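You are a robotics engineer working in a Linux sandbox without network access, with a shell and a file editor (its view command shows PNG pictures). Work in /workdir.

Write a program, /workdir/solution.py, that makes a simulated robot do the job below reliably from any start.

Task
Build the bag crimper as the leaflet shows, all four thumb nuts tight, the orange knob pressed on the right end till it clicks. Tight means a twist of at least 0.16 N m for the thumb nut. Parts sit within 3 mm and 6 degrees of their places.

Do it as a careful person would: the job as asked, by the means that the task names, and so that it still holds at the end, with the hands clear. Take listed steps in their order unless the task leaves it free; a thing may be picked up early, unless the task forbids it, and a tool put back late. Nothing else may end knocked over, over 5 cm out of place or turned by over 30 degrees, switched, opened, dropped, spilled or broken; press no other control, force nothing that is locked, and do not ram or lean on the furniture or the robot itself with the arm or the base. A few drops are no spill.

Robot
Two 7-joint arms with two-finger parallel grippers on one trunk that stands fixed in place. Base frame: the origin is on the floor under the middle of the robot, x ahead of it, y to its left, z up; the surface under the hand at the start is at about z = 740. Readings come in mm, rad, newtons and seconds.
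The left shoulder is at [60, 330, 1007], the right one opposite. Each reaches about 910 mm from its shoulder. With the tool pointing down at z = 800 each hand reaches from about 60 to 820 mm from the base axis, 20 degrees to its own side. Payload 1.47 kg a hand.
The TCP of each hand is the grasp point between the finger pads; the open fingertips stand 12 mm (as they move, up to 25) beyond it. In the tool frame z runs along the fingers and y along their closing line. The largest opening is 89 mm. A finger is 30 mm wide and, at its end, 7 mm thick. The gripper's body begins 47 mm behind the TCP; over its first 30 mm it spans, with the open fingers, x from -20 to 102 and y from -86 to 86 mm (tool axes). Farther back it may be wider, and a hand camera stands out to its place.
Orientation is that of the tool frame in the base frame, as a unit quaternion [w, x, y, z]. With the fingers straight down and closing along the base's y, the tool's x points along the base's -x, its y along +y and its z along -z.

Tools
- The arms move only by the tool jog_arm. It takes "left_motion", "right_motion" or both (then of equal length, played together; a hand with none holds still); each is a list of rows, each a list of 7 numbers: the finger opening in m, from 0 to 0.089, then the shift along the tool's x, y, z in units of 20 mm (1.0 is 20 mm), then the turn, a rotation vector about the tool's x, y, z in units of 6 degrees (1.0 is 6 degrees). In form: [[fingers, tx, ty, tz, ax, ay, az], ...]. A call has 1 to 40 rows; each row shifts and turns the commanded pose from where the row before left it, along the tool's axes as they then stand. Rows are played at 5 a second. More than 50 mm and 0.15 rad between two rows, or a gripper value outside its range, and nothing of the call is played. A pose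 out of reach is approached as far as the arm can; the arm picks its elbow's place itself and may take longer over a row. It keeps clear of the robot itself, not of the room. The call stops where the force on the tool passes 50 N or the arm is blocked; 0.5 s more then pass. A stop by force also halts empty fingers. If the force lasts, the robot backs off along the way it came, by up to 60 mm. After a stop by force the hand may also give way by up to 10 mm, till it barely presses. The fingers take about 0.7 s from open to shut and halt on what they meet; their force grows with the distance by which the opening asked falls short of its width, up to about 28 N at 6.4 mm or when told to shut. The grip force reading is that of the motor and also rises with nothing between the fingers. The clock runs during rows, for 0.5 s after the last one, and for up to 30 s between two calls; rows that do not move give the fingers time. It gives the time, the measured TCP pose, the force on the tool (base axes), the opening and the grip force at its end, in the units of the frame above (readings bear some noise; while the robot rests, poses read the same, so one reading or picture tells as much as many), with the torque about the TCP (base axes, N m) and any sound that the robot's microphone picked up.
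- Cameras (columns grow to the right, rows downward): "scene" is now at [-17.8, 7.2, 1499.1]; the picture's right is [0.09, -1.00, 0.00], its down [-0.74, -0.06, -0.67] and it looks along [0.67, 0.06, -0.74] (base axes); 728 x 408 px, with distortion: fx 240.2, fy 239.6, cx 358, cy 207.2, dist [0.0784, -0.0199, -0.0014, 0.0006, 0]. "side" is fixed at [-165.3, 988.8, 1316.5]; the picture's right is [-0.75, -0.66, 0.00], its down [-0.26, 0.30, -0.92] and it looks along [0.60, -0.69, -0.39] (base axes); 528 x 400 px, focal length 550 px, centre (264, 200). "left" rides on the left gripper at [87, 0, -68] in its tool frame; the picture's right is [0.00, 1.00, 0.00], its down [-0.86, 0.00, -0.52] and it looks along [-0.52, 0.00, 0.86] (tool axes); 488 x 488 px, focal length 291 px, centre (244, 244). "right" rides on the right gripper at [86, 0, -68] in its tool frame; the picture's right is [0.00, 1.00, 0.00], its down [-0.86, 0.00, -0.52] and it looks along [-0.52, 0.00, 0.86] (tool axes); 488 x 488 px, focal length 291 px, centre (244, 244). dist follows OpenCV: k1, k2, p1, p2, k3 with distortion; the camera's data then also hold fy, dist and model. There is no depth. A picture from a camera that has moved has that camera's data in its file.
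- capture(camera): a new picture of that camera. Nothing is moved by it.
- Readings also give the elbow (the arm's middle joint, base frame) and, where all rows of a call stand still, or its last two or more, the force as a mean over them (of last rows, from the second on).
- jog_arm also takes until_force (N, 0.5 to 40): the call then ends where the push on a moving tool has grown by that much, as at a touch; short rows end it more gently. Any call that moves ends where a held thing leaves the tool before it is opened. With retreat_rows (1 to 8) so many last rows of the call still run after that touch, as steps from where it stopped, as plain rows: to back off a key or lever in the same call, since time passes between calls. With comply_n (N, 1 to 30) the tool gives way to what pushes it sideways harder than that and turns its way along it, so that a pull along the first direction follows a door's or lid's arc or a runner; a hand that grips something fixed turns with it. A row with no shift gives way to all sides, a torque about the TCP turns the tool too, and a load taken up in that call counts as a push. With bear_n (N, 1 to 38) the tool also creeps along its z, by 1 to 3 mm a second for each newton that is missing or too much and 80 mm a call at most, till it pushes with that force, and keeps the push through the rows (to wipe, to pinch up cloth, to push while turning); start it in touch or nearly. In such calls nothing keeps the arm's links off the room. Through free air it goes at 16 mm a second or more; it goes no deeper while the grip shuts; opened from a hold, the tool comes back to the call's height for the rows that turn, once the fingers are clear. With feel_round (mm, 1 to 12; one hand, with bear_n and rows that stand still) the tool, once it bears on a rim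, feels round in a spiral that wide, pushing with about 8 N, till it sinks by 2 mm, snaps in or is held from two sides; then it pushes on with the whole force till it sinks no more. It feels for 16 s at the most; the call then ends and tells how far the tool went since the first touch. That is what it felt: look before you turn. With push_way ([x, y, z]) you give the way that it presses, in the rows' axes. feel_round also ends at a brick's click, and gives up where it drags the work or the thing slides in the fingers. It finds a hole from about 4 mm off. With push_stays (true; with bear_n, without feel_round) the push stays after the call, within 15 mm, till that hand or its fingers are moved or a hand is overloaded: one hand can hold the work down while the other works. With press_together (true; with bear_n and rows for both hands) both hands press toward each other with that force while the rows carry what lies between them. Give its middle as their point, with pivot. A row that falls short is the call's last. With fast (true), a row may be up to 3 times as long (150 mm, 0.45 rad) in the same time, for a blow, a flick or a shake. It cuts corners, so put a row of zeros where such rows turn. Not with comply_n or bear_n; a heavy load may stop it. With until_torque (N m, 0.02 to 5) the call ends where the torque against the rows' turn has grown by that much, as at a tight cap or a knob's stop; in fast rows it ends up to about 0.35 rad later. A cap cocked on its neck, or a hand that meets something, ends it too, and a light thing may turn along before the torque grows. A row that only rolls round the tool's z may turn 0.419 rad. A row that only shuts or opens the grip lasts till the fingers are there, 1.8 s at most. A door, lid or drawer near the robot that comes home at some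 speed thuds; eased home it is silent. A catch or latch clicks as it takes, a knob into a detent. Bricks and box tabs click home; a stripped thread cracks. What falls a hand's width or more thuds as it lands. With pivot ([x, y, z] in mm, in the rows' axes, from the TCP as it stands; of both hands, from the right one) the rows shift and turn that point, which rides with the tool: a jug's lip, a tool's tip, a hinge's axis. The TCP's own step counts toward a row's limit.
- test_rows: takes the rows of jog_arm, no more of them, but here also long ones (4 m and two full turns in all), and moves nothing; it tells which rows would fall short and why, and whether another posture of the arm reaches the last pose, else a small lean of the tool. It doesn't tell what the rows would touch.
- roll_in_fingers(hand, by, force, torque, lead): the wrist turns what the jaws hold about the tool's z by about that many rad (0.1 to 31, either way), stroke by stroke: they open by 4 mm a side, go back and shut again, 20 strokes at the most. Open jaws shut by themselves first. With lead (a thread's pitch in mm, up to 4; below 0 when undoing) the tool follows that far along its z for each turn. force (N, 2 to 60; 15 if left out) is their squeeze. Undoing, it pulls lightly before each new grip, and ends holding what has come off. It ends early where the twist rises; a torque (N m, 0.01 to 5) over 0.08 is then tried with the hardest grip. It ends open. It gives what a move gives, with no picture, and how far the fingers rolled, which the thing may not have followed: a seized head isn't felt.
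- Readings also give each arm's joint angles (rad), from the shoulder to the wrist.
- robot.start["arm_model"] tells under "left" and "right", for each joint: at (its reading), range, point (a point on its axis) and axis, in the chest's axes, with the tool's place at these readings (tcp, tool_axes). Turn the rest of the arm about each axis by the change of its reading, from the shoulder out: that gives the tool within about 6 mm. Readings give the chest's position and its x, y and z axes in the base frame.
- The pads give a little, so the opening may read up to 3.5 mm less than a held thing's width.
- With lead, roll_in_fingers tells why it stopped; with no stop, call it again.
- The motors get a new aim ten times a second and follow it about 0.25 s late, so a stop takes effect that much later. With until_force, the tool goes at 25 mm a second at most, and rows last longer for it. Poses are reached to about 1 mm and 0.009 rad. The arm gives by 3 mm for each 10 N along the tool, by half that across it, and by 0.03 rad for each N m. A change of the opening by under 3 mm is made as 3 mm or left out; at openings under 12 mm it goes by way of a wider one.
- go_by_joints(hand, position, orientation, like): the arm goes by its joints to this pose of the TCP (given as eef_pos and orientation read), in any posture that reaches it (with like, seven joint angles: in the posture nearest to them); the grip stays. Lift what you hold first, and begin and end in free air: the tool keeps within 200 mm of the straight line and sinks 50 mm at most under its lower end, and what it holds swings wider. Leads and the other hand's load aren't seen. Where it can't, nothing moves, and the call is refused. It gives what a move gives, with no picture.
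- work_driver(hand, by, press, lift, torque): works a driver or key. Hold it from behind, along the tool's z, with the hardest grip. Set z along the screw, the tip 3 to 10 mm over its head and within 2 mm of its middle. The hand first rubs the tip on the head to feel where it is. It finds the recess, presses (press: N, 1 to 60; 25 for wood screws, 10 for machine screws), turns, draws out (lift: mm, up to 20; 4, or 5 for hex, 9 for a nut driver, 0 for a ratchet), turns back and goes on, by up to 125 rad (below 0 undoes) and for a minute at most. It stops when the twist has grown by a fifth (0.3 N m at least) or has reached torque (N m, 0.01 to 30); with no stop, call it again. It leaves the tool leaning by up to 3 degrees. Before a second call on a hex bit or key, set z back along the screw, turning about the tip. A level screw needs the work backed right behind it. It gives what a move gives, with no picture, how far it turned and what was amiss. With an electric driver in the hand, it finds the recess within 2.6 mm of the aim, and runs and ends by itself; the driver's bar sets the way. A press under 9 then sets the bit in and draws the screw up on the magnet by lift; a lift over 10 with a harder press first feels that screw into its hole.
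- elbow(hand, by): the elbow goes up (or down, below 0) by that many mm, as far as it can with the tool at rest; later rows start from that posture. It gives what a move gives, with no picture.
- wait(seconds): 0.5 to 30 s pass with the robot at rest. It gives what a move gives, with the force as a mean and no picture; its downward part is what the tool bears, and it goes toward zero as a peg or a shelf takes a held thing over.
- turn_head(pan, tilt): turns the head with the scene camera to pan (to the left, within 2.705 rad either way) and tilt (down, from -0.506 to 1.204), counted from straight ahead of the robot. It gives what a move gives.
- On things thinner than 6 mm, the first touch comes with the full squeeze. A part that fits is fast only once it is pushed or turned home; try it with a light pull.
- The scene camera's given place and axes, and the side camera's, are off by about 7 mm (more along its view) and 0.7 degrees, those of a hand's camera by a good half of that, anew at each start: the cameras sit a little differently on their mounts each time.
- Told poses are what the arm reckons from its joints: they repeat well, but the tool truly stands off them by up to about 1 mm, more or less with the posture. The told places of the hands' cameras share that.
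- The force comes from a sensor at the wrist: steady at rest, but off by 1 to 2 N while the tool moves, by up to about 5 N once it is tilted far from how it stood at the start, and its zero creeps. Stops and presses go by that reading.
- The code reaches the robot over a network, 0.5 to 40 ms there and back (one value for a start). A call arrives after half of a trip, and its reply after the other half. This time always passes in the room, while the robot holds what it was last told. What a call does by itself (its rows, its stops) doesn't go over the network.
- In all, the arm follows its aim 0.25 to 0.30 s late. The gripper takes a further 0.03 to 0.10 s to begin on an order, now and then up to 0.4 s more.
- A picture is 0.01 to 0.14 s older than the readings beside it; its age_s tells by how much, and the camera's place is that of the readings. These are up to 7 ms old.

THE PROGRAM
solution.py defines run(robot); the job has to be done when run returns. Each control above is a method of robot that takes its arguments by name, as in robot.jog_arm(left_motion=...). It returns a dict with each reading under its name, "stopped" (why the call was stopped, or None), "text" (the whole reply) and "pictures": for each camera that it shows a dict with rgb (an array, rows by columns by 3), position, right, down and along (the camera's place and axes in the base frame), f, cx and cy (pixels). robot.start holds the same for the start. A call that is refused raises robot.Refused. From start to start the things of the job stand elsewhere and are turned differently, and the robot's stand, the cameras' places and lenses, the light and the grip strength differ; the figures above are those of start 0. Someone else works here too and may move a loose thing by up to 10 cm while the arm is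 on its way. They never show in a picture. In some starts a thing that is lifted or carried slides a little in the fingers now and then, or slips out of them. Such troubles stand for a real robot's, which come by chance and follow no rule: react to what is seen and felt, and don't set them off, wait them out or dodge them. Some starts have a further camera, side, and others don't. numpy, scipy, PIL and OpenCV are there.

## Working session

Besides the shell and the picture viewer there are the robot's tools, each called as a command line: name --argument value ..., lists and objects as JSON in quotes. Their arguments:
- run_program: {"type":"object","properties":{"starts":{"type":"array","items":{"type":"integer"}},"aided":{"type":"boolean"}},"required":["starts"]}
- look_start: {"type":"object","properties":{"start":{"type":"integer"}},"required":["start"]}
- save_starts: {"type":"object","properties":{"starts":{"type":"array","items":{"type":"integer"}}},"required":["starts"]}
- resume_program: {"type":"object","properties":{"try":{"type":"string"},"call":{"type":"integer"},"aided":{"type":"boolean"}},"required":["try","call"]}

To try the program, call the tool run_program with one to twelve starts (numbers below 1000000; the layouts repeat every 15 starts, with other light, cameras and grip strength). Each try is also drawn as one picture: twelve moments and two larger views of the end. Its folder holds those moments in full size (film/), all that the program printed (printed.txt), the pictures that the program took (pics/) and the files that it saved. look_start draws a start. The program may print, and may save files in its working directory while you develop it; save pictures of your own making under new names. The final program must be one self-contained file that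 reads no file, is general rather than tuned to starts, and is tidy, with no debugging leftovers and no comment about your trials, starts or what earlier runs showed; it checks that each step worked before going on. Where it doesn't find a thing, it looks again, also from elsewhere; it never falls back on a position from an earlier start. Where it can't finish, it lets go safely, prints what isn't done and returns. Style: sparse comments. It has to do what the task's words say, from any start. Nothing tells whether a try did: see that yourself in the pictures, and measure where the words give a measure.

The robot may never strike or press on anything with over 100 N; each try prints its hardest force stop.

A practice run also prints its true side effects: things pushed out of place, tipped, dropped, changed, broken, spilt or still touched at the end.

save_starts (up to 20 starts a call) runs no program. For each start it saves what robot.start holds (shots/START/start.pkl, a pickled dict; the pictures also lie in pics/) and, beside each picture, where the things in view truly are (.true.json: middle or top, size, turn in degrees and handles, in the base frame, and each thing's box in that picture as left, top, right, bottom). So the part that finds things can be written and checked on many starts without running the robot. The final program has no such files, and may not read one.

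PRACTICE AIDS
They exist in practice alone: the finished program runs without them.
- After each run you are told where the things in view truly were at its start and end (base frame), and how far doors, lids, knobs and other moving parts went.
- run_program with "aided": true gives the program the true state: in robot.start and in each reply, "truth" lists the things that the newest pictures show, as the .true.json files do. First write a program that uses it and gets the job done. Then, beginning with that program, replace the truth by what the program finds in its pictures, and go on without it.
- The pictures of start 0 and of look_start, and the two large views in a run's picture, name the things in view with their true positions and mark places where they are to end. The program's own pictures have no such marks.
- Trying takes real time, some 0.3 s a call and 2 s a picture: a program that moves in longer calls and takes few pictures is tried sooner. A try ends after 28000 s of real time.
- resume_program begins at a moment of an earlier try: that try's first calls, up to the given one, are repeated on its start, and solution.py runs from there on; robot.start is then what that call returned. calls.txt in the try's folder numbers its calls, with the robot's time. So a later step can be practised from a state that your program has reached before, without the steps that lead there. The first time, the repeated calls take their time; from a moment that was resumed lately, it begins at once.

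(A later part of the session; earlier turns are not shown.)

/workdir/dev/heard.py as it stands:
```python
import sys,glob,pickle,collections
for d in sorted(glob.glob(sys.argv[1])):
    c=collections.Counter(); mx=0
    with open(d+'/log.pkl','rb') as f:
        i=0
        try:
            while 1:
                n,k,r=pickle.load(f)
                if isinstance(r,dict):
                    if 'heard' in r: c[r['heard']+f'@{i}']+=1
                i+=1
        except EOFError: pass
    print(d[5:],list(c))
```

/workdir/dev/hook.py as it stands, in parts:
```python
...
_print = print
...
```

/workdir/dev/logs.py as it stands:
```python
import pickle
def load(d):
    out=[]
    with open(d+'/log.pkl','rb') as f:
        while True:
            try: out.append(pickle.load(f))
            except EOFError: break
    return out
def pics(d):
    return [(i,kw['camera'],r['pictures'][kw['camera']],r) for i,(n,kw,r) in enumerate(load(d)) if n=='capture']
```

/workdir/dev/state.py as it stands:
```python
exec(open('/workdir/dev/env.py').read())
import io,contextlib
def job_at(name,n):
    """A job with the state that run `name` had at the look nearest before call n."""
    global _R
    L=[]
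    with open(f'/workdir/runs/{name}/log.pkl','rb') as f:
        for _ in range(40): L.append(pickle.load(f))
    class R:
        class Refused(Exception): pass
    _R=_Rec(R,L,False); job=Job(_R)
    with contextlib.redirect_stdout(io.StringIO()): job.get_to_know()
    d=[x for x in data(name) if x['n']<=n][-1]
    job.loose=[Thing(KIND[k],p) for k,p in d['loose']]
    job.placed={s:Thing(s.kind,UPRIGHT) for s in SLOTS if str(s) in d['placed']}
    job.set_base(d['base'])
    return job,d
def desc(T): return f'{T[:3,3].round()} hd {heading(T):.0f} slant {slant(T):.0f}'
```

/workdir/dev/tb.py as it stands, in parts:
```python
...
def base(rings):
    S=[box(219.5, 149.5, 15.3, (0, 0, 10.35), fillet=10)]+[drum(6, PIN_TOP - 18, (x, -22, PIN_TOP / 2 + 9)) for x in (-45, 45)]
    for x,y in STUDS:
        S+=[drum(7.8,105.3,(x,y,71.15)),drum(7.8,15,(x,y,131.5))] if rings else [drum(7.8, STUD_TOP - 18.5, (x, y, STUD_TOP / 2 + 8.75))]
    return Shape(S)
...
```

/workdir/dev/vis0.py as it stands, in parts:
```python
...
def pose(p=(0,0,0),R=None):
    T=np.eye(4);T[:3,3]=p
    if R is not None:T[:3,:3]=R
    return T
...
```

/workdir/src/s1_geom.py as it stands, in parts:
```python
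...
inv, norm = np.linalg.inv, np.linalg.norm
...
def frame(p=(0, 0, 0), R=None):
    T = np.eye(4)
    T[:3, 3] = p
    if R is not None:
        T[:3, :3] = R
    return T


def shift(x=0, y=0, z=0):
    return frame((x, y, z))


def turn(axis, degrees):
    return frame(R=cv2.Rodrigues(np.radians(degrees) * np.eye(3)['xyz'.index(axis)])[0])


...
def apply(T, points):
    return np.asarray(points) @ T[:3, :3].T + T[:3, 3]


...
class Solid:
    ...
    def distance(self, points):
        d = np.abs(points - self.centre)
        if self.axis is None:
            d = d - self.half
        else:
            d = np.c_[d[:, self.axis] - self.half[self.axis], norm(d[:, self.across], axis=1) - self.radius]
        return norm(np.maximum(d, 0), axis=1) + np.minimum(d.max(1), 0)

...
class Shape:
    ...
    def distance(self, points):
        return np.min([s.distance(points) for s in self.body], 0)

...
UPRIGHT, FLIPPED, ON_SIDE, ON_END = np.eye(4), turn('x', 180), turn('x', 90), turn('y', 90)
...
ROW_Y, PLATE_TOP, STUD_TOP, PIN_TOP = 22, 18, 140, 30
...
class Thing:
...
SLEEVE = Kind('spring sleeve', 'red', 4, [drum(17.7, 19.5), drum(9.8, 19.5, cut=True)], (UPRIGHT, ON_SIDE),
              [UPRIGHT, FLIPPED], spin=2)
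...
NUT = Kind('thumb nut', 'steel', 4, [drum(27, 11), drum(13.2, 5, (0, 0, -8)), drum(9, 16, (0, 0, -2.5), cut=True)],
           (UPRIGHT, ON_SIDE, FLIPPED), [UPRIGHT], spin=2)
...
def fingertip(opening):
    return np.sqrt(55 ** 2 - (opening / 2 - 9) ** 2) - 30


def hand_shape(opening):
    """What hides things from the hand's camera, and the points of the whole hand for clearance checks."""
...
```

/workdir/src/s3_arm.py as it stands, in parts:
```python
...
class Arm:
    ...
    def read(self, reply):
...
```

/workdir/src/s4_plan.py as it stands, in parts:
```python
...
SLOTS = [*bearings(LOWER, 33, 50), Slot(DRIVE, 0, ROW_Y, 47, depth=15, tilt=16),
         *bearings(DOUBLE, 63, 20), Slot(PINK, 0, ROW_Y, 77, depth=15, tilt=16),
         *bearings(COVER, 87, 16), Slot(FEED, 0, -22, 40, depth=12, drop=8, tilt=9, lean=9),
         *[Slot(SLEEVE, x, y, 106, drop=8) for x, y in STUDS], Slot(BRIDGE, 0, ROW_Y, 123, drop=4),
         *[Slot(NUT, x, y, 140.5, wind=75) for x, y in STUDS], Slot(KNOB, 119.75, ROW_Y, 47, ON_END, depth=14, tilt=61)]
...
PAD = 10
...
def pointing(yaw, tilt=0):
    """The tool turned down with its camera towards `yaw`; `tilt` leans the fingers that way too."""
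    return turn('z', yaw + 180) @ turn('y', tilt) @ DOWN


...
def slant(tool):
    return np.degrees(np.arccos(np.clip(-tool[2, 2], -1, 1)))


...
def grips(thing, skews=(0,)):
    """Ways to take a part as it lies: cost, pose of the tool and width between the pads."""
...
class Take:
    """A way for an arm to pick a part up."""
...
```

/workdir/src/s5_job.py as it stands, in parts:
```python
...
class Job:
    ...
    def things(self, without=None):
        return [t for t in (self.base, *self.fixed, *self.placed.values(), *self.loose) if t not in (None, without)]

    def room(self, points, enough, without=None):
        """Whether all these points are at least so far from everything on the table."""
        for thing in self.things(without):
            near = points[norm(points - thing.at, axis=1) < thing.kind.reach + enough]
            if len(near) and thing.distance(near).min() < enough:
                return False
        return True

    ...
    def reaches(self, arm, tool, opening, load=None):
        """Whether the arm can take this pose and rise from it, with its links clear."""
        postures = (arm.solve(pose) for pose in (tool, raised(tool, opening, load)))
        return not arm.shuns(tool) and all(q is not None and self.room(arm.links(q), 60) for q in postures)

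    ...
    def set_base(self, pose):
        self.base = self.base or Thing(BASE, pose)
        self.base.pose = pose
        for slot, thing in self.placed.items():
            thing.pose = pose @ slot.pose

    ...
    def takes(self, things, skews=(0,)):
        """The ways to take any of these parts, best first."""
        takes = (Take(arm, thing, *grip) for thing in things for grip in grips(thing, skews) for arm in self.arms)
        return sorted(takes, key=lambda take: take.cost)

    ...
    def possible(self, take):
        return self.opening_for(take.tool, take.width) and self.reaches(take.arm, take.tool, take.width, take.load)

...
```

View /workdir/pics/v.png

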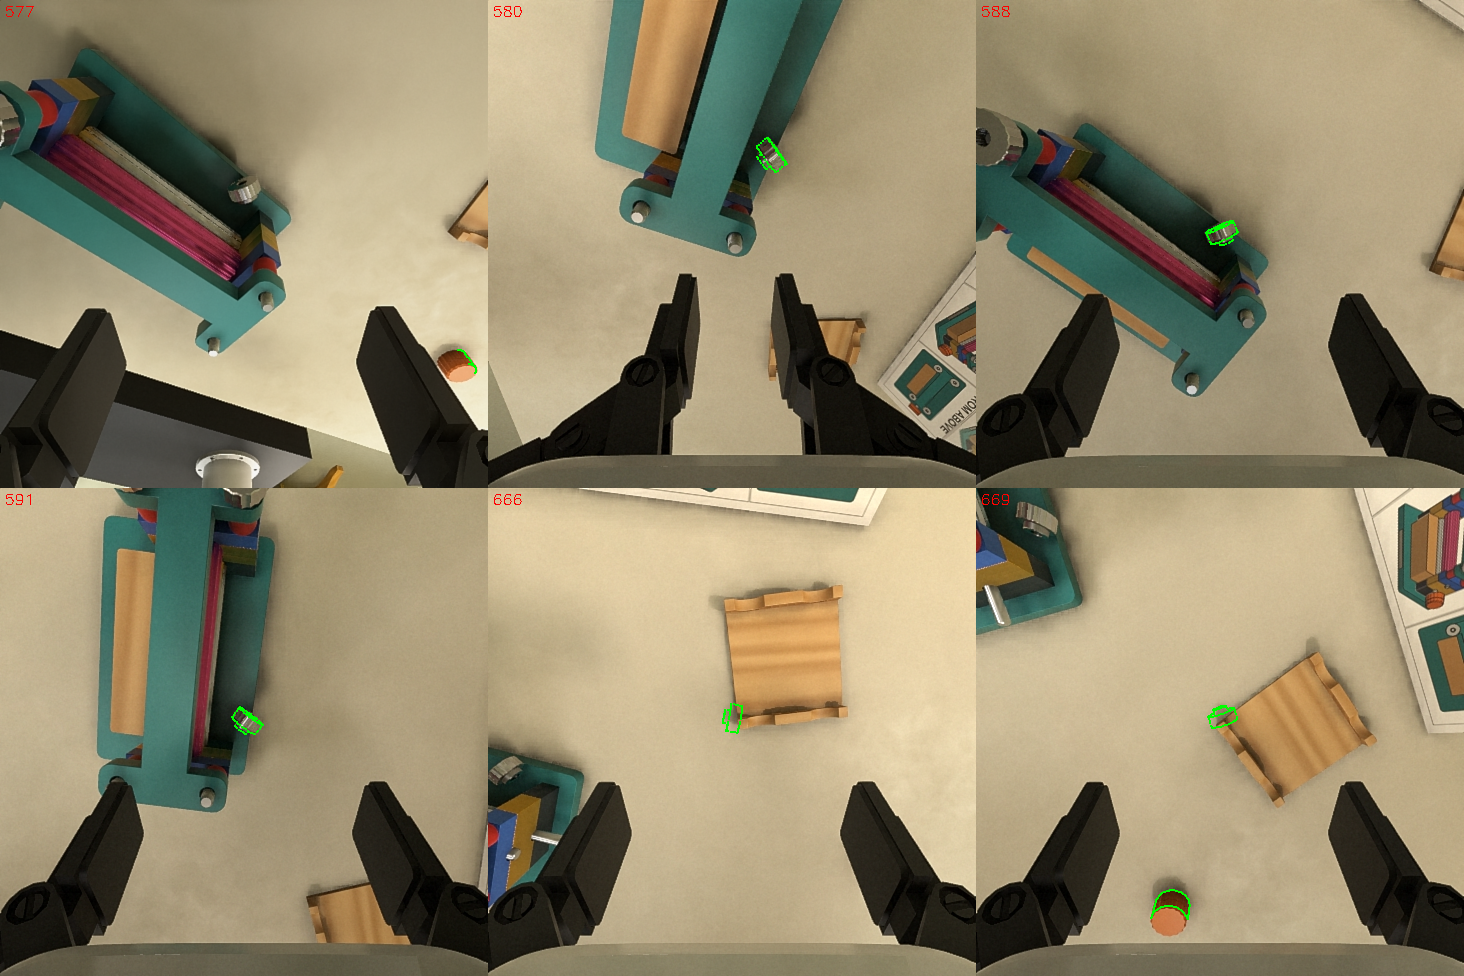

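```bash
cd /workdir && for s in 32 33 35 37 42; do echo "== $s"; grep -E "SLIP|found|maybe| take " runs/019_start$s/dev.txt | awk '/ take /{t=$0} /SLIP/{print substr(t,1,75); print substr($0,1,55); n=1; next} n&&/found|maybe/{print substr($0,1,90); n=0}' | paste - - - | sed 's/  */ /g' | cut -c1-200; done; sed -n '/^\[49[0-9]\]/,/^\[61[0-9]\]/p' runs/019_start33/dev.txt | grep -vE "turned|twists|base fit" | cut -c1-140 | head -50
```

```text
== 32
[188] take right double bearing [ 400. -189. 755.] slant 0 open 42.0 load	[192] SLIP jog_arm [ 400. -189. 881.] 0.0 stopped i	[196] found double bearing [ 412. -181. 749.] 129 [-0. 1. 0.] 0.99
[227] take right double bearing [ 399. -189. 755.] slant 0 open 42.0 load	[231] SLIP jog_arm [ 398. -189. 881.] 0.0 stopped i	[235] found double bearing [ 409. -196. 755.] 136 [-0. -0. 1.] 0.99
[237] take right double bearing [ 409. -196. 755.] slant 0 open 42.0 load	[241] SLIP jog_arm [ 409. -195. 927.] 0.0 stopped i	[245] found double bearing [ 435. -173. 749.] 167 [-0. 1. 0.] 0.88
[318] take left bearing cover [590. 310. 749.] slant 0 open 42.0 load [ 0.	[322] SLIP jog_arm [590. 310. 924.] 0.0 stopped in r	[326] found bearing cover [593. 314. 749.] 45 [0. 0. 1.] 0.99
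[328] take left bearing cover [593. 314. 749.] slant 0 open 42.0 load [ 0.	[332] SLIP jog_arm [593. 314. 951.] 0.0 stopped in r	[335] found bearing cover [585. 327. 749.] -111 [-0. 1. 0.] 0.9
[349] take left bearing cover [553. 209. 749.] slant 0 open 42.0 load [ 0.	[353] SLIP jog_arm [553. 209. 832.] 0.0 stopped in r	[357] found bearing cover [554. 208. 749.] 100 [0. 0. 1.] 1.0
[359] take left bearing cover [554. 208. 749.] slant 0 open 42.0 load [ 0.	[363] SLIP jog_arm [554. 208. 867.] 0.0 stopped in r	[367] found bearing cover [570. 213. 749.] 83 [-0. 0. 1.] 1.0
[569] take left thumb nut [730. 255. 750.] slant 0 open 51.0 load [ 0. 0	[574] SLIP go_by_joints [589. -72. 953.] 0.0 stopped	[577] found thumb nut [589. -70. 771.] 140 [ 0. 1. -0.] 0.94
== 33
[227] take left bearing cover [691. 257. 749.] slant 0 open 42.0 load [ 0.	[232] SLIP go_by_joints [691. 257. 953.] 0.0 stopped	[235] found bearing cover [669. 259. 749.] 115 [-0. -0. 1.] 0.97
[339] take left spring sleeve [735. 93. 750.] slant 15 open 41.7 load [-7	[343] SLIP jog_arm [738. 93. 887.] 0.0 stopped in r	[347] found spring sleeve [745. 11. 750.] 0 [-0. -0. 1.] 0.99
[489] take left thumb nut [690. 77. 750.] slant 0 open 51.0 load [ 0. 0	[493] SLIP jog_arm [690. 76. 878.] 0.0 stopped in r	[497] maybe thumb nut [684. 61. 745.] 0 [ 0. 0. -1.] 0.76
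== 35
[91] take left lower bearing [579. 139. 755.] slant 0 open 27.0 load [ 0. 	[95] SLIP jog_arm [579. 139. 916.] 0.0 stopped in ro	[99] found lower bearing [574. 156. 749.] -167 [-0. 1. 0.] 0.95
[344] take right bridge [ 690. -450. 747.] slant 0 open 52.0 load [ 0. 	[349] SLIP go_by_joints [ 677. -260. 957.] 0.0 stop	[371] found bridge [ 693. -348. 747.] 15 [0. 0. 1.] 0.82
[427] take left thumb nut [710. 330. 750.] slant 0 open 51.0 load [ 0. 0	[431] SLIP jog_arm [710. 330. 850.] 0.0 stopped in r	[435] found thumb nut [707. 322. 750.] 0 [-0. -0. 1.] 0.95
== 37
[24] take right feed block [ 437. -319. 762.] slant 0 open 64.0 load [ 0.	[28] SLIP jog_arm [ 437. -320. 973.] 15.0 stopped i	[31] found feed block [ 439. -321. 762.] 71 [ 0. -0. 1.] 0.94
[327] take right bridge [ 778. -500. 747.] slant 15 open 52.0 load [-11. 	[333] SLIP go_by_joints [ 652. -594. 959.] 0.0 stop	[336] found bridge [ 646. -589. 747.] 133 [-0. 0. 1.] 1.0
[433] take left thumb nut [719. 292. 750.] slant 0 open 51.0 load [ 0. 0	[438] SLIP go_by_joints [663. 69. 952.] 0.0 stopped	[441] found thumb nut [673. 82. 750.] 0 [ 0. -0. 1.] 0.89
[492] take left thumb nut [755. 402. 750.] slant 15 open 51.0 load [-7. 	[496] SLIP jog_arm [757. 403. 956.] 0.0 stopped in r	[499] found thumb nut [630. 409. 745.] 0 [-0. -0. -1.] 0.8
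== 42
[37] take left spring sleeve [578. 36. 750.] slant 0 open 41.7 load [ 0. 	[44] SLIP jog_arm [653. 89. 792.] 0.0 stopped in ro	[48] found spring sleeve [604. 96. 749.] -33 [ 0. 1. -0.] 0.97
[63] take right bearing cover [473. 40. 749.] slant 0 open 42.0 load [ 0.	[67] SLIP jog_arm [473. 40. 873.] 0.0 stopped in ro	[71] found bearing cover [475. 40. 749.] 21 [0. 0. 1.] 0.98
[199] take left double bearing [690. 190. 755.] slant 0 open 42.0 load [ 0	[203] SLIP jog_arm [690. 189. 875.] 0.0 stopped in r	[207] found double bearing [693. 193. 755.] 16 [0. 0. 1.] 0.95
[387] take right bridge [ 632. -569. 747.] slant 0 open 52.0 load [ 0. 	[391] SLIP jog_arm [ 631. -570. 867.] 0.0 stopped i	[395] found bridge [ 634. -568. 747.] 134 [ 0. -0. 1.] 1.0
[493]    SLIP jog_arm [690.  76. 878.] 0.0 stopped in row 8 (left hand): the held thing left the tool; the commanded pose is now the measure
[493] the thumb nut slipped out
[497]    maybe thumb nut [684.  61. 745.] 0 [ 0.  0. -1.] 0.76
[497] SLOT thumb nut at 85, 50
[499]  take left thumb nut [633. 123. 750.] slant 0 open 51.0 load [-0.   0.  17.3]
[505]    load 0.97 0.97 change [ 0.5 -0.   0.6] [-0.   0.1  0. ] open 27.2
[507]    load 0.96 0.96 change [ 0.1 -0.  -0. ] [-0.  -0.1  0. ] open 27.2
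[507]    off [-0.5 -0.1 -1.6] [0.5 0.  0. ] drop 0
[508]    stop stopped in row 8 (left hand): the force on the tool changed by as much [ 0.6 -0.4  0.1] [ 0.4  0.1 -4.2]
[508]    on stud [-0.2 -0.4 -9.4] [ 0.6 -0.4  0.1] [ 0.6 -0.   0. ] roll 4.1
[535] SLOT thumb nut at 85, -6
[537]  take left thumb nut [685.  62. 745.] slant 60 open 41.0 load [-13.4   0.   23.5]
[542]    load 0.7 0.7 change [0.6 0.1 0.5] [ 0.  -0.4  0. ] open 28.2
[542]  set down thumb nut [670. 156. 757.] [-0. -1.  0.] slant 30
[555]  take left thumb nut [670. 155. 753.] slant 0 open 35.0 load [-0.   0.  14.9]
[558] the thumb nut is not between the pads
[562] SLOT thumb nut at 85, -6
[564]  take left thumb nut [675. 156. 753.] slant 0 open 35.0 load [ 0.   0.  14.9]
[567] the thumb nut is not between the pads
[571] SLOT thumb nut at 85, -6
[573]  take left thumb nut [676. 159. 753.] slant 0 open 35.0 load [ 0.  -0.  14.9]
[576] the thumb nut is not between the pads
[580] SLOT thumb nut at 85, -6
[586]  take left thumb nut [676. 160. 753.] slant 0 open 35.0 load [ 0.   0.  14.9]
[589] the thumb nut is not between the pads
[593] SLOT thumb nut at 85, -6
[597]  take left thumb nut [677. 163. 753.] slant 60 open 51.0 load [-6.7  0.  19.1]
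[602]    load 0.83 0.83 change [-0.2 -0.   0.6] [-0.  0.  0.] open 26.9
[602]  set down thumb nut [628. 156. 758.] [-0.  0.  1.] slant 30
[609]  take left thumb nut [628. 158. 750.] slant 0 open 51.0 load [-0.   0.  17.3]
[615]    load 0.99 0.99 change [-0.9 -0.   0.4] [ 0.   0.3 -0. ] open 26.9
```

```bash
cd /workdir && cat > dev/t27.py <<'E'
exec(open('/workdir/dev/state.py').read())
import multiprocessing as mp
job,d=job_at('019_start32',591)
job.loose=[]
def pinch2(point,R,width,floor):
    corner=np.array([-15.5*np.sign(R[2,0]+1e-9)*(abs(R[2,0])>.01),0,fingertip(width)])
    inward=np.array([0,0,fingertip(width)-PAD])-corner
    share=min(1,(point[2]-floor-3-(width/2+12)*abs(R[2,1]))/(R[2,:3]@inward))
    return frame(point)@R@frame(-corner-share*inward),share
def loose_grips(thing,rolls,tilts=(0,15,-15,30,-30,45,-45,60,-60)):
    pts=apply(thing.pose,thing.kind.corners); floor=pts[:,2].min(); c=(pts.min(0)+pts.max(0))/2
    for yaw,tilt,roll in itertools.product(range(0,360,15),tilts,rolls):
        R=pointing(yaw,tilt)@turn('x',roll); w=np.ptp(pts@R[:3,1])
        T,sh=pinch2(c,R,w,floor)
        if w<78 and sh>0.15 and slant(R)<66: yield T,w
def trial(seed):
    rng=np.random.default_rng(seed); kind=[NUT,SLEEVE][seed%2]
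    job.placed={s:Thing(s.kind,UPRIGHT) for s in SLOTS[:14 if kind is NUT else 9]}; job.set_base(job.base.pose)
    while 1:
        x,y=rng.uniform(-135,135),rng.uniform(-100,100); on=abs(x)<105 and abs(y)<70
        P=job.base.pose@shift(x,y,PLATE_TOP+.2 if on else 0)@turn('z',rng.uniform(0,360))@kind.rests[rng.integers(len(kind.rests))]
        if job.room(apply(P,kind.skin),0.05): break
    t=Thing(kind,P); out=[]
    for sk in((0,),(-13,13)): out.append(any(job.possible(k) for k in job.takes([t],sk)))
    for rolls in((0,),(-25,25),(-45,45)):
        out.append(any(job.possible(Take(a,t,0,T,w)) for T,w in loose_grips(t,rolls) for a in job.arms))
    return kind.name[:3],on,round(x),round(y),P[2,:3].round(),out
with mp.Pool(8) as p: R=p.map(trial,range(160))
for on in(0,1):
    A=np.array([r[5] for r in R if r[1]==on]); _print(on,len(A),np.maximum.accumulate(A,1).mean(0).round(2))
for r in R:
    if not any(r[5][:2]): _print(r)
E
nproc; time python dev/t27.py
```

```text
2
0 100 [0.58 0.69 0.72 0.73 0.73]
1 60 [0.4  0.47 0.48 0.48 0.48]
('spr', False, 3, 90, array([ 0.,  1., -0.]), [False, False, False, False, False])
('thu', True, 27, 46, array([ 0., -0.,  1.]), [False, False, False, False, False])
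('spr', False, 64, 91, array([ 0., -0.,  1.]), [False, False, False, False, False])
('spr', False, -120, -23, array([ 0., -0.,  1.]), [False, False, False, False, False])
('thu', False, -47, 97, array([0., 1., 0.]), [False, False, False, False, False])
('thu', False, 123, -58, array([-0.,  1., -0.]), [False, False, True, True, False])
('spr', False, -95, 86, array([0., 0., 1.]), [False, False, False, False, False])
('thu', False, -67, 89, array([ 0., -0.,  1.]), [False, False, False, False, False])
('spr', True, 52, 63, array([ 0., -0.,  1.]), [False, False, False, False, False])
('spr', False, -21, 85, array([0., 1., 0.]), [False, False, False, False, False])
('thu', True, -36, -60, array([0., 0., 1.]), [False, False, False, False, False])
('thu', False, -24, 89, array([ 0., -0., -1.]), [False, False, False, False, False])
('thu', False, -43, 92, array([-0.,  1.,  0.]), [False, False, False, False, False])
('spr', True, -81, -41, array([0., 0., 1.]), [False, False, False, False, False])
('spr', False, -121, 1, array([-0.,  1.,  0.]), [False, False, False, False, False])
('thu', True, -6, 53, array([-0., -0.,  1.]), [False, False, False, False, False])
('thu', False, 50, 94, array([0., 0., 1.]), [False, False, False, False, False])
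('spr', True, 12, -60, array([-0., -0.,  1.]), [False, False, False, False, False])
('spr', True, 21, 58, array([0., 0., 1.]), [False, False, False, False, False])
('thu', False, -110, 95, array([-0., -0., -1.]), [False, False, False, False, False])
('spr', True, 3, 56, array([-0.,  1., -0.]), [False, False, False, False, False])
('spr', True, 65, 51, array([-0., -0.,  1.]), [False, False, False, False, False])
('thu', True, 8, 54, array([ 0.,  0., -1.]), [False, False, False, False, False])
('spr', False, 119, -39, array([ 0., -0.,  1.]), [False, False, False, False, False])
('thu', False, 14, 94, array([ 0., -0.,  1.]), [False, False, False, False, False])
('thu', False, 32, 90, array([0., 0., 1.]), [False, False, False, False, False])
('spr', True, -2, 51, array([-0.,  0.,  1.]), [False, False, False, False, False])
('thu', False, -62, 90, array([0., 1., 0.]), [False, False, False, False, False])
('spr', True, 24, 65, array([ 0.,  1., -0.]), [False, False, True, False, False])
('spr', True, -34, 54, array([-0.,  1.,  0.]), [False, False, False, False, False])
('thu', True, 30, 50, array([-0.,  0.,  1.]), [False, False, False, False, False])
('spr', False, 119, 19, array([ 0., -0.,  1.]), [False, False, False, False, False])
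('thu', True, -32, 45, array([ 0., -0.,  1.]), [False, False, False, False, False])
('thu', False, 67, 94, array([-0.,  1., -0.]), [False, False, False, False, False])
('thu', False, 83, 97, array([-0., -0., -1.]), [False, False, False, False, False])
('spr', True, -18, -58, array([-0.,  0.,  1.]), [False, False, False, False, False])
('thu', True, -39, 49, array([ 0., -0.,  1.]), [False, False, False, False, False])
('spr', True, 19, 57, array([ 0.,  1., -0.]), [False, False, False, False, False])
('spr', True, 20, 54, array([-0.,  0.,  1.]), [False, False, False, False, False])
('spr', True, 13, -58, array([-0.,  0.,  1.]), [False, False, False, False, False])
('spr', True, -37, 64, array([-0.,  1.,  0.]), [False, False, False, False, False])
('thu', True, 62, 47, array([-0.,  0., -1.]), [False, False, False, False, False])
('spr', False, 120, -28, array([-0.,  0.,  1.]), [False, False, False, False, False])
('spr', True, -51, -55, array([0., 1., 0.]), [False, False, False, False, False])
('thu', True, -34, 51, array([-0.,  0.,  1.]), [False, False, False, False, False])
('thu', False, -70, -85, array([-0.,  1.,  0.]), [False, False, False, True, False])
('thu', False, 59, 91, array([ 0.,  0., -1.]), [False, False, False, False, False])
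('thu', False, 87, 93, array([-0.,  0.,  1.]), [False, False, False, False, False])
('thu', False, -87, 91, array([0., 0., 1.]), [False, False, False, False, False])
('spr', False, 123, 46, array([-0.,  1., -0.]), [False, False, True, False, False])
('spr', True, 25, 59, array([-0.,  1.,  0.]), [False, False, False, False, False])
('thu', False, -92, 98, array([ 0., -0.,  1.]), [False, False, False, False, False])
('thu', True, -42, 64, array([-0., -0., -1.]), [False, False, False, False, False])
('thu', True, 2, 43, array([0., 0., 1.]), [False, False, False, False, False])
('spr', False, 128, 2, array([0., 1., 0.]), [False, False, True, False, False])
('thu', True, 20, 57, array([-0.,  1.,  0.]), [False, False, False, False, False])
('spr', True, 103, 36, array([ 0., -0.,  1.]), [False, False, False, False, False])
('thu', True, -45, 59, array([-0.,  1.,  0.]), [False, False, False, False, False])
('thu', False, -31, 89, array([-0., -0., -1.]), [False, False, False, False, False])
('spr', True, -11, -60, array([-0.,  1.,  0.]), [False, False, False, False, False])
('thu', True, 11, 58, array([-0.,  1., -0.]), [False, False, False, False, False])
('spr', False, -32, 90, array([0., 1., 0.]), [False, False, False, False, False])
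('spr', False, 98, 92, array([-0.,  0.,  1.]), [False, False, False, False, False])
real	3m56.761s
user	7m27.916s
sys	0m0.604s
```

```bash
cd /workdir && cat > dev/t28.py <<'E'
exec(open('/workdir/dev/t27.py').read().split('def trial')[0])
def clearance(T,op):
    pts=apply(T,hand_shape(op)[1]); ds=[(t.distance(pts),t) for t in job.things() if norm(t.at-T[:3,3])<400]
    dd,t=min(ds,key=lambda x:x[0].min()); return round(dd.min(),1),t.kind.name if hasattr(t.kind,'name') else 'fixed',hand_shape(op)[1][dd.argmin()].round()
for kind,x,y,on in((SLEEVE,3,56,1),(SLEEVE,12,-60,1),(NUT,-6,53,1),(NUT,14,94,0),(SLEEVE,-120,-23,0)):
    job.placed={s:Thing(s.kind,UPRIGHT) for s in SLOTS[:14 if kind is NUT else 9]}; job.set_base(job.base.pose)
    t=Thing(kind,job.base.pose@shift(x,y,PLATE_TOP*on)@kind.rests[0])
    rows=[]
    for c,T,w in grips(t):
        cl=clearance(T,w+9); rows.append((cl,T,w))
    rows.sort(key=lambda r:-r[0][0]); _print(kind.name,x,y)
    for cl,T,w in rows[:5]: _print('  ',cl,desc(T),'tilt',round(-T[2,0],2),[job.reaches(a,T,w,Take(a,t,0,T,w).load) for a in job.arms])
E
python dev/t28.py
```

```text
spring sleeve 3 56
   (np.float64(2.2), 'long axle roller', array([ 16., -20.,  25.])) [597. -24. 788.] hd 165 slant 60 tilt -0.87 [False, False]
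   (np.float64(0.6), 'pink roller', array([ 16., -46., -31.])) [584. -21. 787.] hd 165 slant 0 tilt 0.0 [True, True]
   (np.float64(0.6), 'pink roller', array([-16.,  46., -31.])) [584. -21. 787.] hd -15 slant 0 tilt 0.0 [True, True]
   (np.float64(0.1), 'long axle roller', array([16., 20., 25.])) [598. -21. 788.] hd 180 slant 60 tilt -0.87 [False, False]
   (np.float64(-1.5), 'long axle roller', array([ 16., -20.,  20.])) [587. -22. 791.] hd 165 slant 30 tilt -0.5 [False, False]
spring sleeve 12 -60
   (np.float64(0.8), 'feed block', array([ 16., -20.,  25.])) [455.  -4. 788.] hd -15 slant 60 tilt -0.87 [True, True]
   (np.float64(0.0), 'feed block', array([-16.,  34., -15.])) [468.  -8. 787.] hd 165 slant 0 tilt 0.0 [True, True]
   (np.float64(0.0), 'feed block', array([ 16., -34., -15.])) [468.  -8. 787.] hd -15 slant 0 tilt 0.0 [True, True]
   (np.float64(-1.0), 'feed block', array([-16.,  34., -15.])) [466.  -7. 790.] hd 165 slant 15 tilt -0.26 [True, True]
   (np.float64(-1.0), 'feed block', array([ 16., -34., -15.])) [466.  -7. 790.] hd -15 slant 15 tilt 0.26 [True, True]
thumb nut -6 53
   (np.float64(-0.8), 'long axle roller', array([ 16., -25.,  24.])) [596. -15. 788.] hd 165 slant 60 tilt -0.87 [False, False]
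   (np.float64(-3.5), 'long axle roller', array([16., 25., 24.])) [596. -12. 788.] hd 180 slant 60 tilt -0.87 [False, False]
   (np.float64(-4.1), 'long axle roller', array([ 16., -25.,  19.])) [586. -12. 791.] hd 165 slant 30 tilt -0.5 [False, False]
   (np.float64(-4.1), 'long axle roller', array([-16.,  25.,  19.])) [586. -12. 791.] hd -15 slant 30 tilt 0.5 [False, False]
   (np.float64(-4.5), 'long axle roller', array([ 16., -30.,   8.])) [581. -11. 790.] hd 165 slant 15 tilt -0.26 [True, True]
thumb nut 14 94
   (np.float64(7.9), 'base', array([  5., -25.,  24.])) [632. -42. 770.] hd 165 slant 60 tilt -0.87 [False, False]
   (np.float64(5.6), 'base', array([ 5., 25., 24.])) [633. -39. 770.] hd 180 slant 60 tilt -0.87 [False, False]
   (np.float64(3.9), 'base', array([ 10., -25.,  24.])) [627. -41. 773.] hd 165 slant 45 tilt -0.71 [False, False]
   (np.float64(3.9), 'base', array([-10.,  25.,  24.])) [627. -41. 773.] hd -15 slant 45 tilt 0.71 [False, False]
   (np.float64(3.5), 'base', array([  5., -25.,  24.])) [631. -46. 770.] hd 150 slant 60 tilt -0.87 [False, False]
spring sleeve -120 -23
   (np.float64(0.9), 'base', array([  0., -20.,  25.])) [533. 128. 770.] hd -105 slant 60 tilt -0.87 [True, False]
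   (np.float64(-0.6), 'base', array([ 0., 20., 25.])) [532. 123. 772.] hd 75 slant 45 tilt 0.71 [True, False]
   (np.float64(-0.6), 'base', array([  0., -20.,  25.])) [532. 123. 772.] hd -105 slant 45 tilt -0.71 [True, False]
   (np.float64(-1.4), 'base', array([ 0., 20., 25.])) [530. 128. 770.] hd -90 slant 60 tilt -0.87 [True, False]
   (np.float64(-1.5), 'base', array([  0., -20.,  25.])) [536. 126. 770.] hd -120 slant 60 tilt -0.87 [True, False]
```

```bash
cd /workdir && cat > dev/t29.py <<'E'
exec(open('/workdir/dev/t27.py').read().split('def pinch2')[0])
def trial(seed):
    rng=np.random.default_rng(seed); kind=[NUT,SLEEVE][seed%2]
    job.placed={s:Thing(s.kind,UPRIGHT) for s in SLOTS[:14 if kind is NUT else 9]}; job.set_base(job.base.pose)
    while 1:
        x,y=rng.uniform(-135,135),rng.uniform(-100,100); on=abs(x)<105 and abs(y)<70
        P=job.base.pose@shift(x,y,PLATE_TOP+.2 if on else 0)@turn('z',rng.uniform(0,360))@kind.rests[rng.integers(len(kind.rests))]
        if job.room(apply(P,kind.skin),0.05): break
    t=Thing(kind,P); out=[]; t0=time.time()
    for sk,offs in(((0,),(0,)),((0,),(-8,8)),((-13,13),(0,-8,8)),((-26,26,-39,39),(0,-8,8)),((0,-13,13,-26,26,-39,39),(-12,12))):
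        out.append(any(out) or any(job.possible(Take(a,t,0,T@shift(o),w)) for c,T,w in grips(t,sk) for o in offs for a in job.arms))
    return kind.name[:3],on,round(x),round(y),P[2,:3].round(),out,round(time.time()-t0)
with mp.Pool(2) as p: R=p.map(trial,range(160))
for on in(0,1):
    A=np.array([r[5] for r in R if r[1]==on]); _print(on,len(A),A.mean(0).round(2))
for r in R:
    if not any(r[5]): _print(r[:5],r[6])
E
time python dev/t29.py
```

```text
Still running in the background as job /tmp/bash_jobs.1000/4643235b768f (pid 6982).
```

```bash
cat /tmp/bash_jobs.1000/4643235b768f/stdout | cut -c1-110
```

```text
0 100 [0.58 0.68 0.78 0.87 0.94]
1 60 [0.4  0.52 0.58 0.65 0.7 ]
('thu', True, 27, 46, array([ 0., -0.,  1.])) 57
('spr', False, -95, 86, array([0., 0., 1.])) 27
('thu', False, -67, 89, array([ 0., -0.,  1.])) 32
('spr', True, 52, 63, array([ 0., -0.,  1.])) 49
('spr', False, -121, 1, array([-0.,  1.,  0.])) 5
('thu', True, -6, 53, array([-0., -0.,  1.])) 62
('spr', True, 65, 51, array([-0., -0.,  1.])) 50
('thu', True, 8, 54, array([ 0.,  0., -1.])) 66
('thu', False, -62, 90, array([0., 1., 0.])) 5
('spr', True, -34, 54, array([-0.,  1.,  0.])) 10
('thu', True, 30, 50, array([-0.,  0.,  1.])) 58
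('thu', True, -32, 45, array([ 0., -0.,  1.])) 54
('thu', True, -39, 49, array([ 0., -0.,  1.])) 49
('thu', True, 62, 47, array([-0.,  0., -1.])) 48
('spr', False, 120, -28, array([-0.,  0.,  1.])) 28
('thu', True, -34, 51, array([-0.,  0.,  1.])) 54
('thu', False, -87, 91, array([0., 0., 1.])) 31
('spr', True, 25, 59, array([-0.,  1.,  0.])) 10
('thu', True, -42, 64, array([-0., -0., -1.])) 53
('thu', True, 2, 43, array([0., 0., 1.])) 61
('thu', True, 20, 57, array([-0.,  1.,  0.])) 9
('spr', True, 103, 36, array([ 0., -0.,  1.])) 41
('thu', True, -45, 59, array([-0.,  1.,  0.])) 8
('thu', True, 11, 58, array([-0.,  1., -0.])) 10
```

```bash
cd /workdir && sed -n '/^\[27[5-9]\]/,/^\[32[0-9]\]/p' runs/019_start33/dev.txt | cut -c1-210 | head -42; echo; sed -n '/^\[28[0-9]\]/,/^\[30[2-9]\]/p' runs/019_start37/dev.txt | cut -c1-210 | head -24
```

```text
[276]    load 0.89 0.89 change [-0.3  0.   0.4] [ 0.   0.4 -0. ] open 16.3
[276]    base fit 0.87 554 [525.7 -10.4 739.8] [0.05 0.17] -96.04
[276]    off [0.5 0.1 0.3] [0.2 0.5 0.1] drop 0
[280]    stop stopped in row 2 (left hand): the force on the tool changed by as much [-0.2  0.   0.6] [ 0.1 -0.1 -5.5]
[280]    down [-0.2  0.   0.6] -0.7
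[283]    base fit 0.82 832 [525.6 -10.6 740.1] [0.01 0.28] -96.08
[283]    seated 0.93 44 [ 0.1  0.  -0.7]
[283] SLOT spring sleeve at -85, -6
[285]  take left spring sleeve [422.  17. 750.] slant 0 open 26.7 load [-0.   0.  18.2]
[291]    load 0.82 0.82 change [ 0.2 -0.   1. ] [-0.   0.3  0. ] open 17.9
[291]    base fit 0.83 931 [525.2 -10.1 739.7] [0.08 0.28] -96.17
[293]    load 0.81 0.81 change [-0.3 -0.   0.4] [ 0.   0.4 -0. ] open 17.9
[293]    base fit 0.83 756 [525.5 -10.3 739.7] [0.11 0.29] -96.08
[293]    off [0.5 0.2 0.5] [0.2 0.4 0.2] drop 0
[299]    stop stopped in row 1 (left hand): the force on the tool changed by as much [-0.2  0.   0.4] [ 0.1 -0.1 -8.2]
[299] the spring sleeve at -85, -6 did not go in
[301]    load 0.78 0.78 change [-0.2 -0.   0.2] [-0.   0.3  0. ] open 17.9
[301]  set down spring sleeve [484. 176. 750.] [-0.  0.  1.] slant 1
[304]    stop stopped in row 8 (left hand): the force on the tool changed by as much [0.1 0.5 0.4] [-0.3  0.2 -0.8]
[306] SLOT spring sleeve at -85, -6
[308]  take left spring sleeve [485. 176. 750.] slant 0 open 41.7 load [ 0.   0.  18.2]
[314]    load 0.81 0.81 change [ 0.1 -0.   0.9] [ 0.   0.3 -0. ] open 17.6
[314]    base fit 0.82 929 [525.3 -10.2 739.7] [0.08 0.27] -96.19
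[316]    load 0.75 0.75 change [-0.2 -0.   0.3] [ 0.   0.3 -0. ] open 17.6
[316]    base fit 0.81 769 [525.4 -10.2 739.8] [0.13 0.28] -96.16
[316]    off [ 0.7 -0.7 -0.2] [ 0.3  0.6 -0. ] drop 0
[317]    stop stopped in row 9 (left hand): the force on the tool changed by as much [ 0.1 -0.5 -0.1] [ -0.    0.1 -19.2]
[317]    caught at 41.2 of 43.75
[318]    felt [-2.3  0.6] -2.0 [0.8 0.3 0.6] t: 553.3 | the left tool went since the first touch: [-1.8, 0.8, -0.5] | stopped in row 2 (left hand): it sank and bears again, or is held from two sides; the comman
[318]    down [0.8 0.3 0.6] -2.0
[321]    base fit 0.8 899 [525.5 -10.1 740.2] [0.13 0.17] -96.16

[280]    load 0.88 0.88 change [-0.4 -0.  -0.8] [-0.   0.1 -0. ] open 16.8
[280]  set down spring sleeve [628.  30. 750.] [-0.  0.  1.] slant 45
[287]  take left spring sleeve [629.  29. 750.] slant 0 open 41.7 load [ 0.   0.  18.2]
[293]    load 0.8 0.8 change [-0.9 -0.  -1.1] [ 0.   0.5 -0. ] open 16.8
[293]    base fit 0.91 712 [425.8 -88.9 739.2] [-0.18 -0.01] -75.01
[295]    load 0.84 0.84 change [ 0.  -0.  -0.1] [ 0.   0.4 -0. ] open 16.8
[295]    base fit 0.88 627 [426.6 -87.3 739.3] [-0.19 -0.06] -74.98
[295]    off [ 0.8  1.1 -0. ] [0.1 0.3 0.2] drop 0
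[301] the spring sleeve at 85, -6 did not go in
[303]    load 0.89 0.89 change [-0. -0.  0.] [-0.   0.3  0. ] open 16.4
```

```bash
cd /workdir && grep -h "caught at" runs/019*/dev.txt | wc -l; for f in runs/019*/dev.txt; do awk -v f=${f:14:2} '/SLOT/{s=$3" "$4" "$5" "$6" "$7} /caught at/{print f, s, $0}' $f; done | cut -c1-100; python dev/heard.py 'runs/019*' | cut -c1-220 | head -30
```

```text
109
30 lower bearing at -85, 22 [80]    caught at 105.4 of 122.0
30 lower bearing at 85, 22 [107]    caught at 105.4 of 122.0
30 double bearing at -85, 22 [139]    caught at 75.2 of 92.0
30 double bearing at 85, 22 [166]    caught at 74.9 of 92.0
30 bearing cover at 85, 22 [214]    caught at 44.7 of 62.0
30 spring sleeve at -85, 50 [252]    caught at 41.4 of 43.75
30 spring sleeve at -85, -6 [267]    caught at 40.7 of 43.75
30 spring sleeve at 85, 50 [282]    caught at 42.0 of 43.75
32 lower bearing at 85, 22 [167]    caught at 105.8 of 122.0
32 double bearing at -85, 22 [207]    caught at 91.1 of 92.0
32 double bearing at 85, 22 [280]    caught at 92.3 of 92.0
32 bearing cover at 85, 22 [378]    caught at 61.1 of 62.0
32 spring sleeve at -85, 50 [408]    caught at 27.1 of 43.75
32 spring sleeve at -85, -6 [424]    caught at 41.2 of 43.75
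32 spring sleeve at 85, 50 [441]    caught at 5.2 of 43.75
33 lower bearing at 85, 22 [128]    caught at 105.5 of 122.0
33 double bearing at -85, 22 [159]    caught at 90.9 of 92.0
33 double bearing at 85, 22 [174]    caught at 75.8 of 92.0
33 bearing cover at 85, 22 [246]    caught at 45.0 of 62.0
33 spring sleeve at -85, -6 [317]    caught at 41.2 of 43.75
34 lower bearing at -85, 22 [114]    caught at 105.2 of 122.0
34 lower bearing at 85, 22 [142]    caught at 105.9 of 122.0
34 double bearing at -85, 22 [173]    caught at 91.8 of 92.0
34 double bearing at -85, 22 [174]    caught at 75.0 of 92.0
34 spring sleeve at -85, 50 [285]    caught at 27.3 of 43.75
34 spring sleeve at -85, -6 [301]    caught at 41.8 of 43.75
34 spring sleeve at 85, 50 [316]    caught at 42.3 of 43.75
34 spring sleeve at 85, -6 [344]    caught at 43.0 of 43.75
34 bridge at 0, 22  [360]    caught at 5.5 of 24.0
35 lower bearing at -85, 22 [82]    caught at 104.6 of 122.0
35 long axle roller at 0, [147]    caught at 13.7 of 15
35 double bearing at -85, 22 [165]    caught at 75.7 of 92.0
35 double bearing at 85, 22 [193]    caught at 75.0 of 92.0
35 bearing cover at -85, 22 [231]    caught at 61.2 of 62.0
35 bearing cover at 85, 22 [246]    caught at 45.2 of 62.0
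35 spring sleeve at -85, -6 [294]    caught at 41.4 of 43.75
35 spring sleeve at 85, 50 [309]    caught at 27.8 of 43.75
35 spring sleeve at 85, -6 [324]    caught at 42.5 of 43.75
35 spring sleeve at 85, -6 [325]    caught at 26.7 of 43.75
35 bridge at 0, 22  [382]    caught at 6.9 of 24.0
37 lower bearing at 85, 22 [91]    caught at 105.5 of 122.0
37 double bearing at -85, 22 [123]    caught at 90.5 of 92.0
37 double bearing at 85, 22 [139]    caught at 75.9 of 92.0
37 pink roller at 0, 22 [160]    caught at 14.7 of 15
37 bearing cover at -85, 22 [179]    caught at 44.9 of 62.0
37 bearing cover at 85, 22 [194]    caught at 45.8 of 62.0
37 spring sleeve at -85, 50 [225]    caught at 42.7 of 43.75
37 spring sleeve at -85, -6 [240]    caught at 42.3 of 43.75
37 spring sleeve at -85, -6 [241]    caught at 26.7 of 43.75
39 lower bearing at -85, 22 [78]    caught at 120.3 of 122.0
39 lower bearing at 85, 22 [94]    caught at 105.7 of 122.0
39 double bearing at -85, 22 [125]    caught at 91.4 of 92.0
39 double bearing at 85, 22 [140]    caught at 75.1 of 92.0
39 bearing cover at -85, 22 [172]    caught at 59.5 of 62.0
39 bearing cover at 85, 22 [187]    caught at 43.6 of 62.0
39 spring sleeve at -85, 50 [218]    caught at 44.0 of 43.75
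39 spring sleeve at -85, 50 [219]    caught at 28.2 of 43.75
39 spring sleeve at 85, 50 [252]    caught at 42.7 of 43.75
39 spring sleeve at 85, -6 [269]    caught at 42.2 of 43.75
39 bridge at 0, 22  [297]    caught at 7.0 of 24.0
40 lower bearing at -85, 22 [103]    caught at 119.8 of 122.0
40 lower bearing at 85, 22 [118]    caught at 121.5 of 122.0
40 double bearing at -85, 22 [149]    caught at 91.4 of 92.0
40 double bearing at 85, 22 [176]    caught at 91.3 of 92.0
40 double bearing at 85, 22 [177]    caught at 75.1 of 92.0
40 bearing cover at -85, 22 [209]    caught at 60.4 of 62.0
40 bearing cover at 85, 22 [236]    caught at 44.8 of 62.0
40 spring sleeve at -85, 50 [267]    caught at 43.0 of 43.75
40 spring sleeve at -85, -6 [283]    caught at 41.9 of 43.75
40 spring sleeve at 85, 50 [298]    caught at 42.7 of 43.75
40 spring sleeve at 85, -6 [314]    caught at 42.8 of 43.75
40 bridge at 0, 22  [330]    caught at 23.0 of 24.0
41 lower bearing at -85, 22 [77]    caught at 121.7 of 122.0
41 lower bearing at 85, 22 [106]    caught at 122.1 of 122.0
41 long axle roller at 0, [121]    caught at 13.6 of 15
41 double bearing at -85, 22 [140]    caught at 88.3 of 92.0
41 double bearing at 85, 22 [155]    caught at 90.3 of 92.0
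41 bearing cover at -85, 22 [189]    caught at 44.6 of 62.0
41 bearing cover at 85, 22 [204]    caught at 45.0 of 62.0
41 spring sleeve at -85, 50 [235]    caught at 26.3 of 43.75
41 spring sleeve at -85, -6 [250]    caught at 29.4 of 43.75
41 spring sleeve at 85, 50 [265]    caught at 42.6 of 43.75
41 spring sleeve at 85, -6 [313]    caught at 42.2 of 43.75
41 bridge at 0, 22  [341]    caught at 23.5 of 24.0
42 lower bearing at 85, 22 [145]    caught at 105.4 of 122.0
42 double bearing at 85, 22 [218]    caught at 90.6 of 92.0
42 bearing cover at -85, 22 [252]    caught at 45.3 of 62.0
42 bearing cover at 85, 22 [279]    caught at 61.1 of 62.0
42 bearing cover at 85, 22 [280]    caught at 44.4 of 62.0
42 spring sleeve at -85, 50 [311]    caught at 42.8 of 43.75
42 spring sleeve at -85, -6 [326]    caught at 27.5 of 43.75
42 spring sleeve at 85, 50 [341]    caught at 42.9 of 43.75
42 spring sleeve at 85, -6 [368]    caught at 41.9 of 43.75
42 bridge at 0, 22  [406]    caught at 23.2 of 24.0
43 lower bearing at -85, 22 [68]    caught at 105.8 of 122.0
43 lower bearing at 85, 22 [83]    caught at 121.1 of 122.0
43 lower bearing at 85, 22 [84]    caught at 105.4 of 122.0
43 double bearing at -85, 22 [116]    caught at 75.2 of 92.0
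43 double bearing at 85, 22 [131]    caught at 90.3 of 92.0
43 pink roller at 0, 22 [147]    caught at 14.5 of 15
43 bearing cover at -85, 22 [164]    caught at 60.8 of 62.0
43 spring sleeve at -85, 50 [221]    caught at 34.5 of 43.75
43 spring sleeve at -85, -6 [236]    caught at 26.7 of 43.75
43 spring sleeve at 85, 50 [251]    caught at 41.9 of 43.75
43 spring sleeve at 85, -6 [278]    caught at 41.4 of 43.75
44 lower bearing at 85, 22 [153]    caught at 105.3 of 122.0
44 long axle roller at 0, [169]    caught at 12.9 of 15
44 spring sleeve at -85, -6 [312]    caught at 40.5 of 43.75
44 bridge at 0, 22  [385]    caught at 6.9 of 24.0
019_start30 ['snap@543']
019_start32 ['thud@322', 'thud@332', 'thud@574']
019_start33 ['thud@232', 'snap@670']
019_start34 ['snap@546']
019_start35 ['thud@349', 'snap@600']
019_start37 ['thud@28', 'thud@333', 'thud@438', 'thud@496', 'snap@589']
019_start39 ['snap@477']
019_start40 ['snap@538']
019_start41 ['snap@563']
019_start42 ['snap@614']
019_start43 ['snap@499']
019_start44 ['snap@593']
```

```bash
cd /workdir && cat dev/t23.py; python dev/t23.py runs/019_start33 293 300 | cut -c1-250; python dev/t23.py runs/019_start37 295 302 | cut -c1-250
```

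```text
import sys; sys.path[:0]=['/workdir','/workdir/dev']
import logs,numpy as np,cv2
L=logs.load(sys.argv[1]); a,b=int(sys.argv[2]),int(sys.argv[3])
ims=[]
for i in range(a,min(b+1,len(L))):
    n,k,r=L[i]
    if not isinstance(r,dict): print(i,n,r); continue
    if n=='capture': ims.append(r['pictures'][k['camera']]['rgb']); print(i,'capture',k['camera']); continue
    print(i,n,{x:y for x,y in k.items() if x in('bear_n','feel_round','until_force')},r['t'],*[f"{h[0]}{r[h+'_eef_pos']} F{r[h+'_contact_force']} o{r[h+'_opening']}" for h in('left','right')],r.get('heard',''),(r['stopped'] or '')[24:60])
if ims: cv2.imwrite('pics/v.png',np.hstack(ims[-3:])[...,::-1])
293 capture left
294 jog_arm {'until_force': 5} 511.3 l[528.7, 75.2, 888.5] F[0.2, -0.3, -0.3] o17.9 r[329.7, -460.6, 1016.1] F[0.3, -0.2, 0.2] o44.2  
295 jog_arm {'until_force': 8} 512.7 l[528.8, 75.2, 871.3] F[0.2, 0.1, 0.4] o17.9 r[329.7, -460.6, 1016.1] F[0.4, -0.1, 0.1] o44.2  
296 jog_arm {'until_force': 4} 514.2 l[529.0, 75.0, 864.8] F[-1.3, 0.6, 3.3] o17.9 r[329.6, -460.6, 1016.1] F[0.2, -0.2, 0.2] o44.2  
297 jog_arm {'until_force': 4} 515.0 l[529.0, 74.9, 864.7] F[-1.7, 1.3, 6.3] o17.9 r[329.6, -460.6, 1016.1] F[0.4, 0.0, 0.0] o44.2  
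298 jog_arm {'until_force': 4} 515.7 l[529.0, 74.9, 864.7] F[-2.5, 1.5, 8.0] o17.9 r[329.5, -460.6, 1016.1] F[0.3, 0.0, 0.1] o44.2  
299 jog_arm {'until_force': 4} 516.9 l[529.0, 74.9, 864.7] F[-0.2, 0.0, 0.4] o17.9 r[329.7, -460.6, 1016.1] F[0.3, -0.1, 0.3] o44.2  and): the force on the tool changed 
300 jog_arm {} 518.8 l[529.1, 74.9, 953.5] F[0.1, -0.1, -0.3] o17.9 r[329.8, -460.6, 1016.0] F[0.3, -0.1, 0.2] o44.2  
295 capture left
296 jog_arm {'until_force': 5} 521.5 l[443.0, -171.3, 885.9] F[-0.3, -0.5, -0.7] o16.8 r[330.1, -460.2, 1015.8] F[0.4, -0.2, 0.2] o44.1  
297 jog_arm {'until_force': 8} 522.9 l[442.8, -171.4, 868.0] F[-0.2, -0.4, -0.5] o16.8 r[330.1, -460.2, 1015.8] F[0.6, -0.3, 0.2] o44.1  
298 jog_arm {'until_force': 4} 524.2 l[443.1, -171.8, 862.2] F[-0.6, -0.2, 2.0] o16.8 r[330.1, -460.2, 1015.9] F[0.8, -0.2, 0.1] o44.1  
299 jog_arm {'until_force': 4} 525.2 l[443.3, -172.0, 862.2] F[-1.4, 0.1, 4.6] o16.8 r[330.0, -460.2, 1015.9] F[0.6, 0.0, 0.3] o44.1  
300 jog_arm {'until_force': 4} 526.2 l[443.3, -172.0, 862.1] F[-1.6, 1.4, 7.4] o16.8 r[330.0, -460.2, 1015.9] F[0.6, -0.2, 0.1] o44.1  
301 jog_arm {'until_force': 4} 527.1 l[443.3, -172.0, 862.1] F[-2.6, 2.9, 10.3] o16.8 r[329.9, -460.1, 1016.0] F[0.6, -0.3, 0.3] o44.1  
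302 jog_arm {} 529.3 l[443.0, -171.4, 952.8] F[-0.2, -0.3, -0.4] o16.4 r[330.1, -460.2, 1015.9] F[0.6, 0.0, -0.1] o44.1  
```

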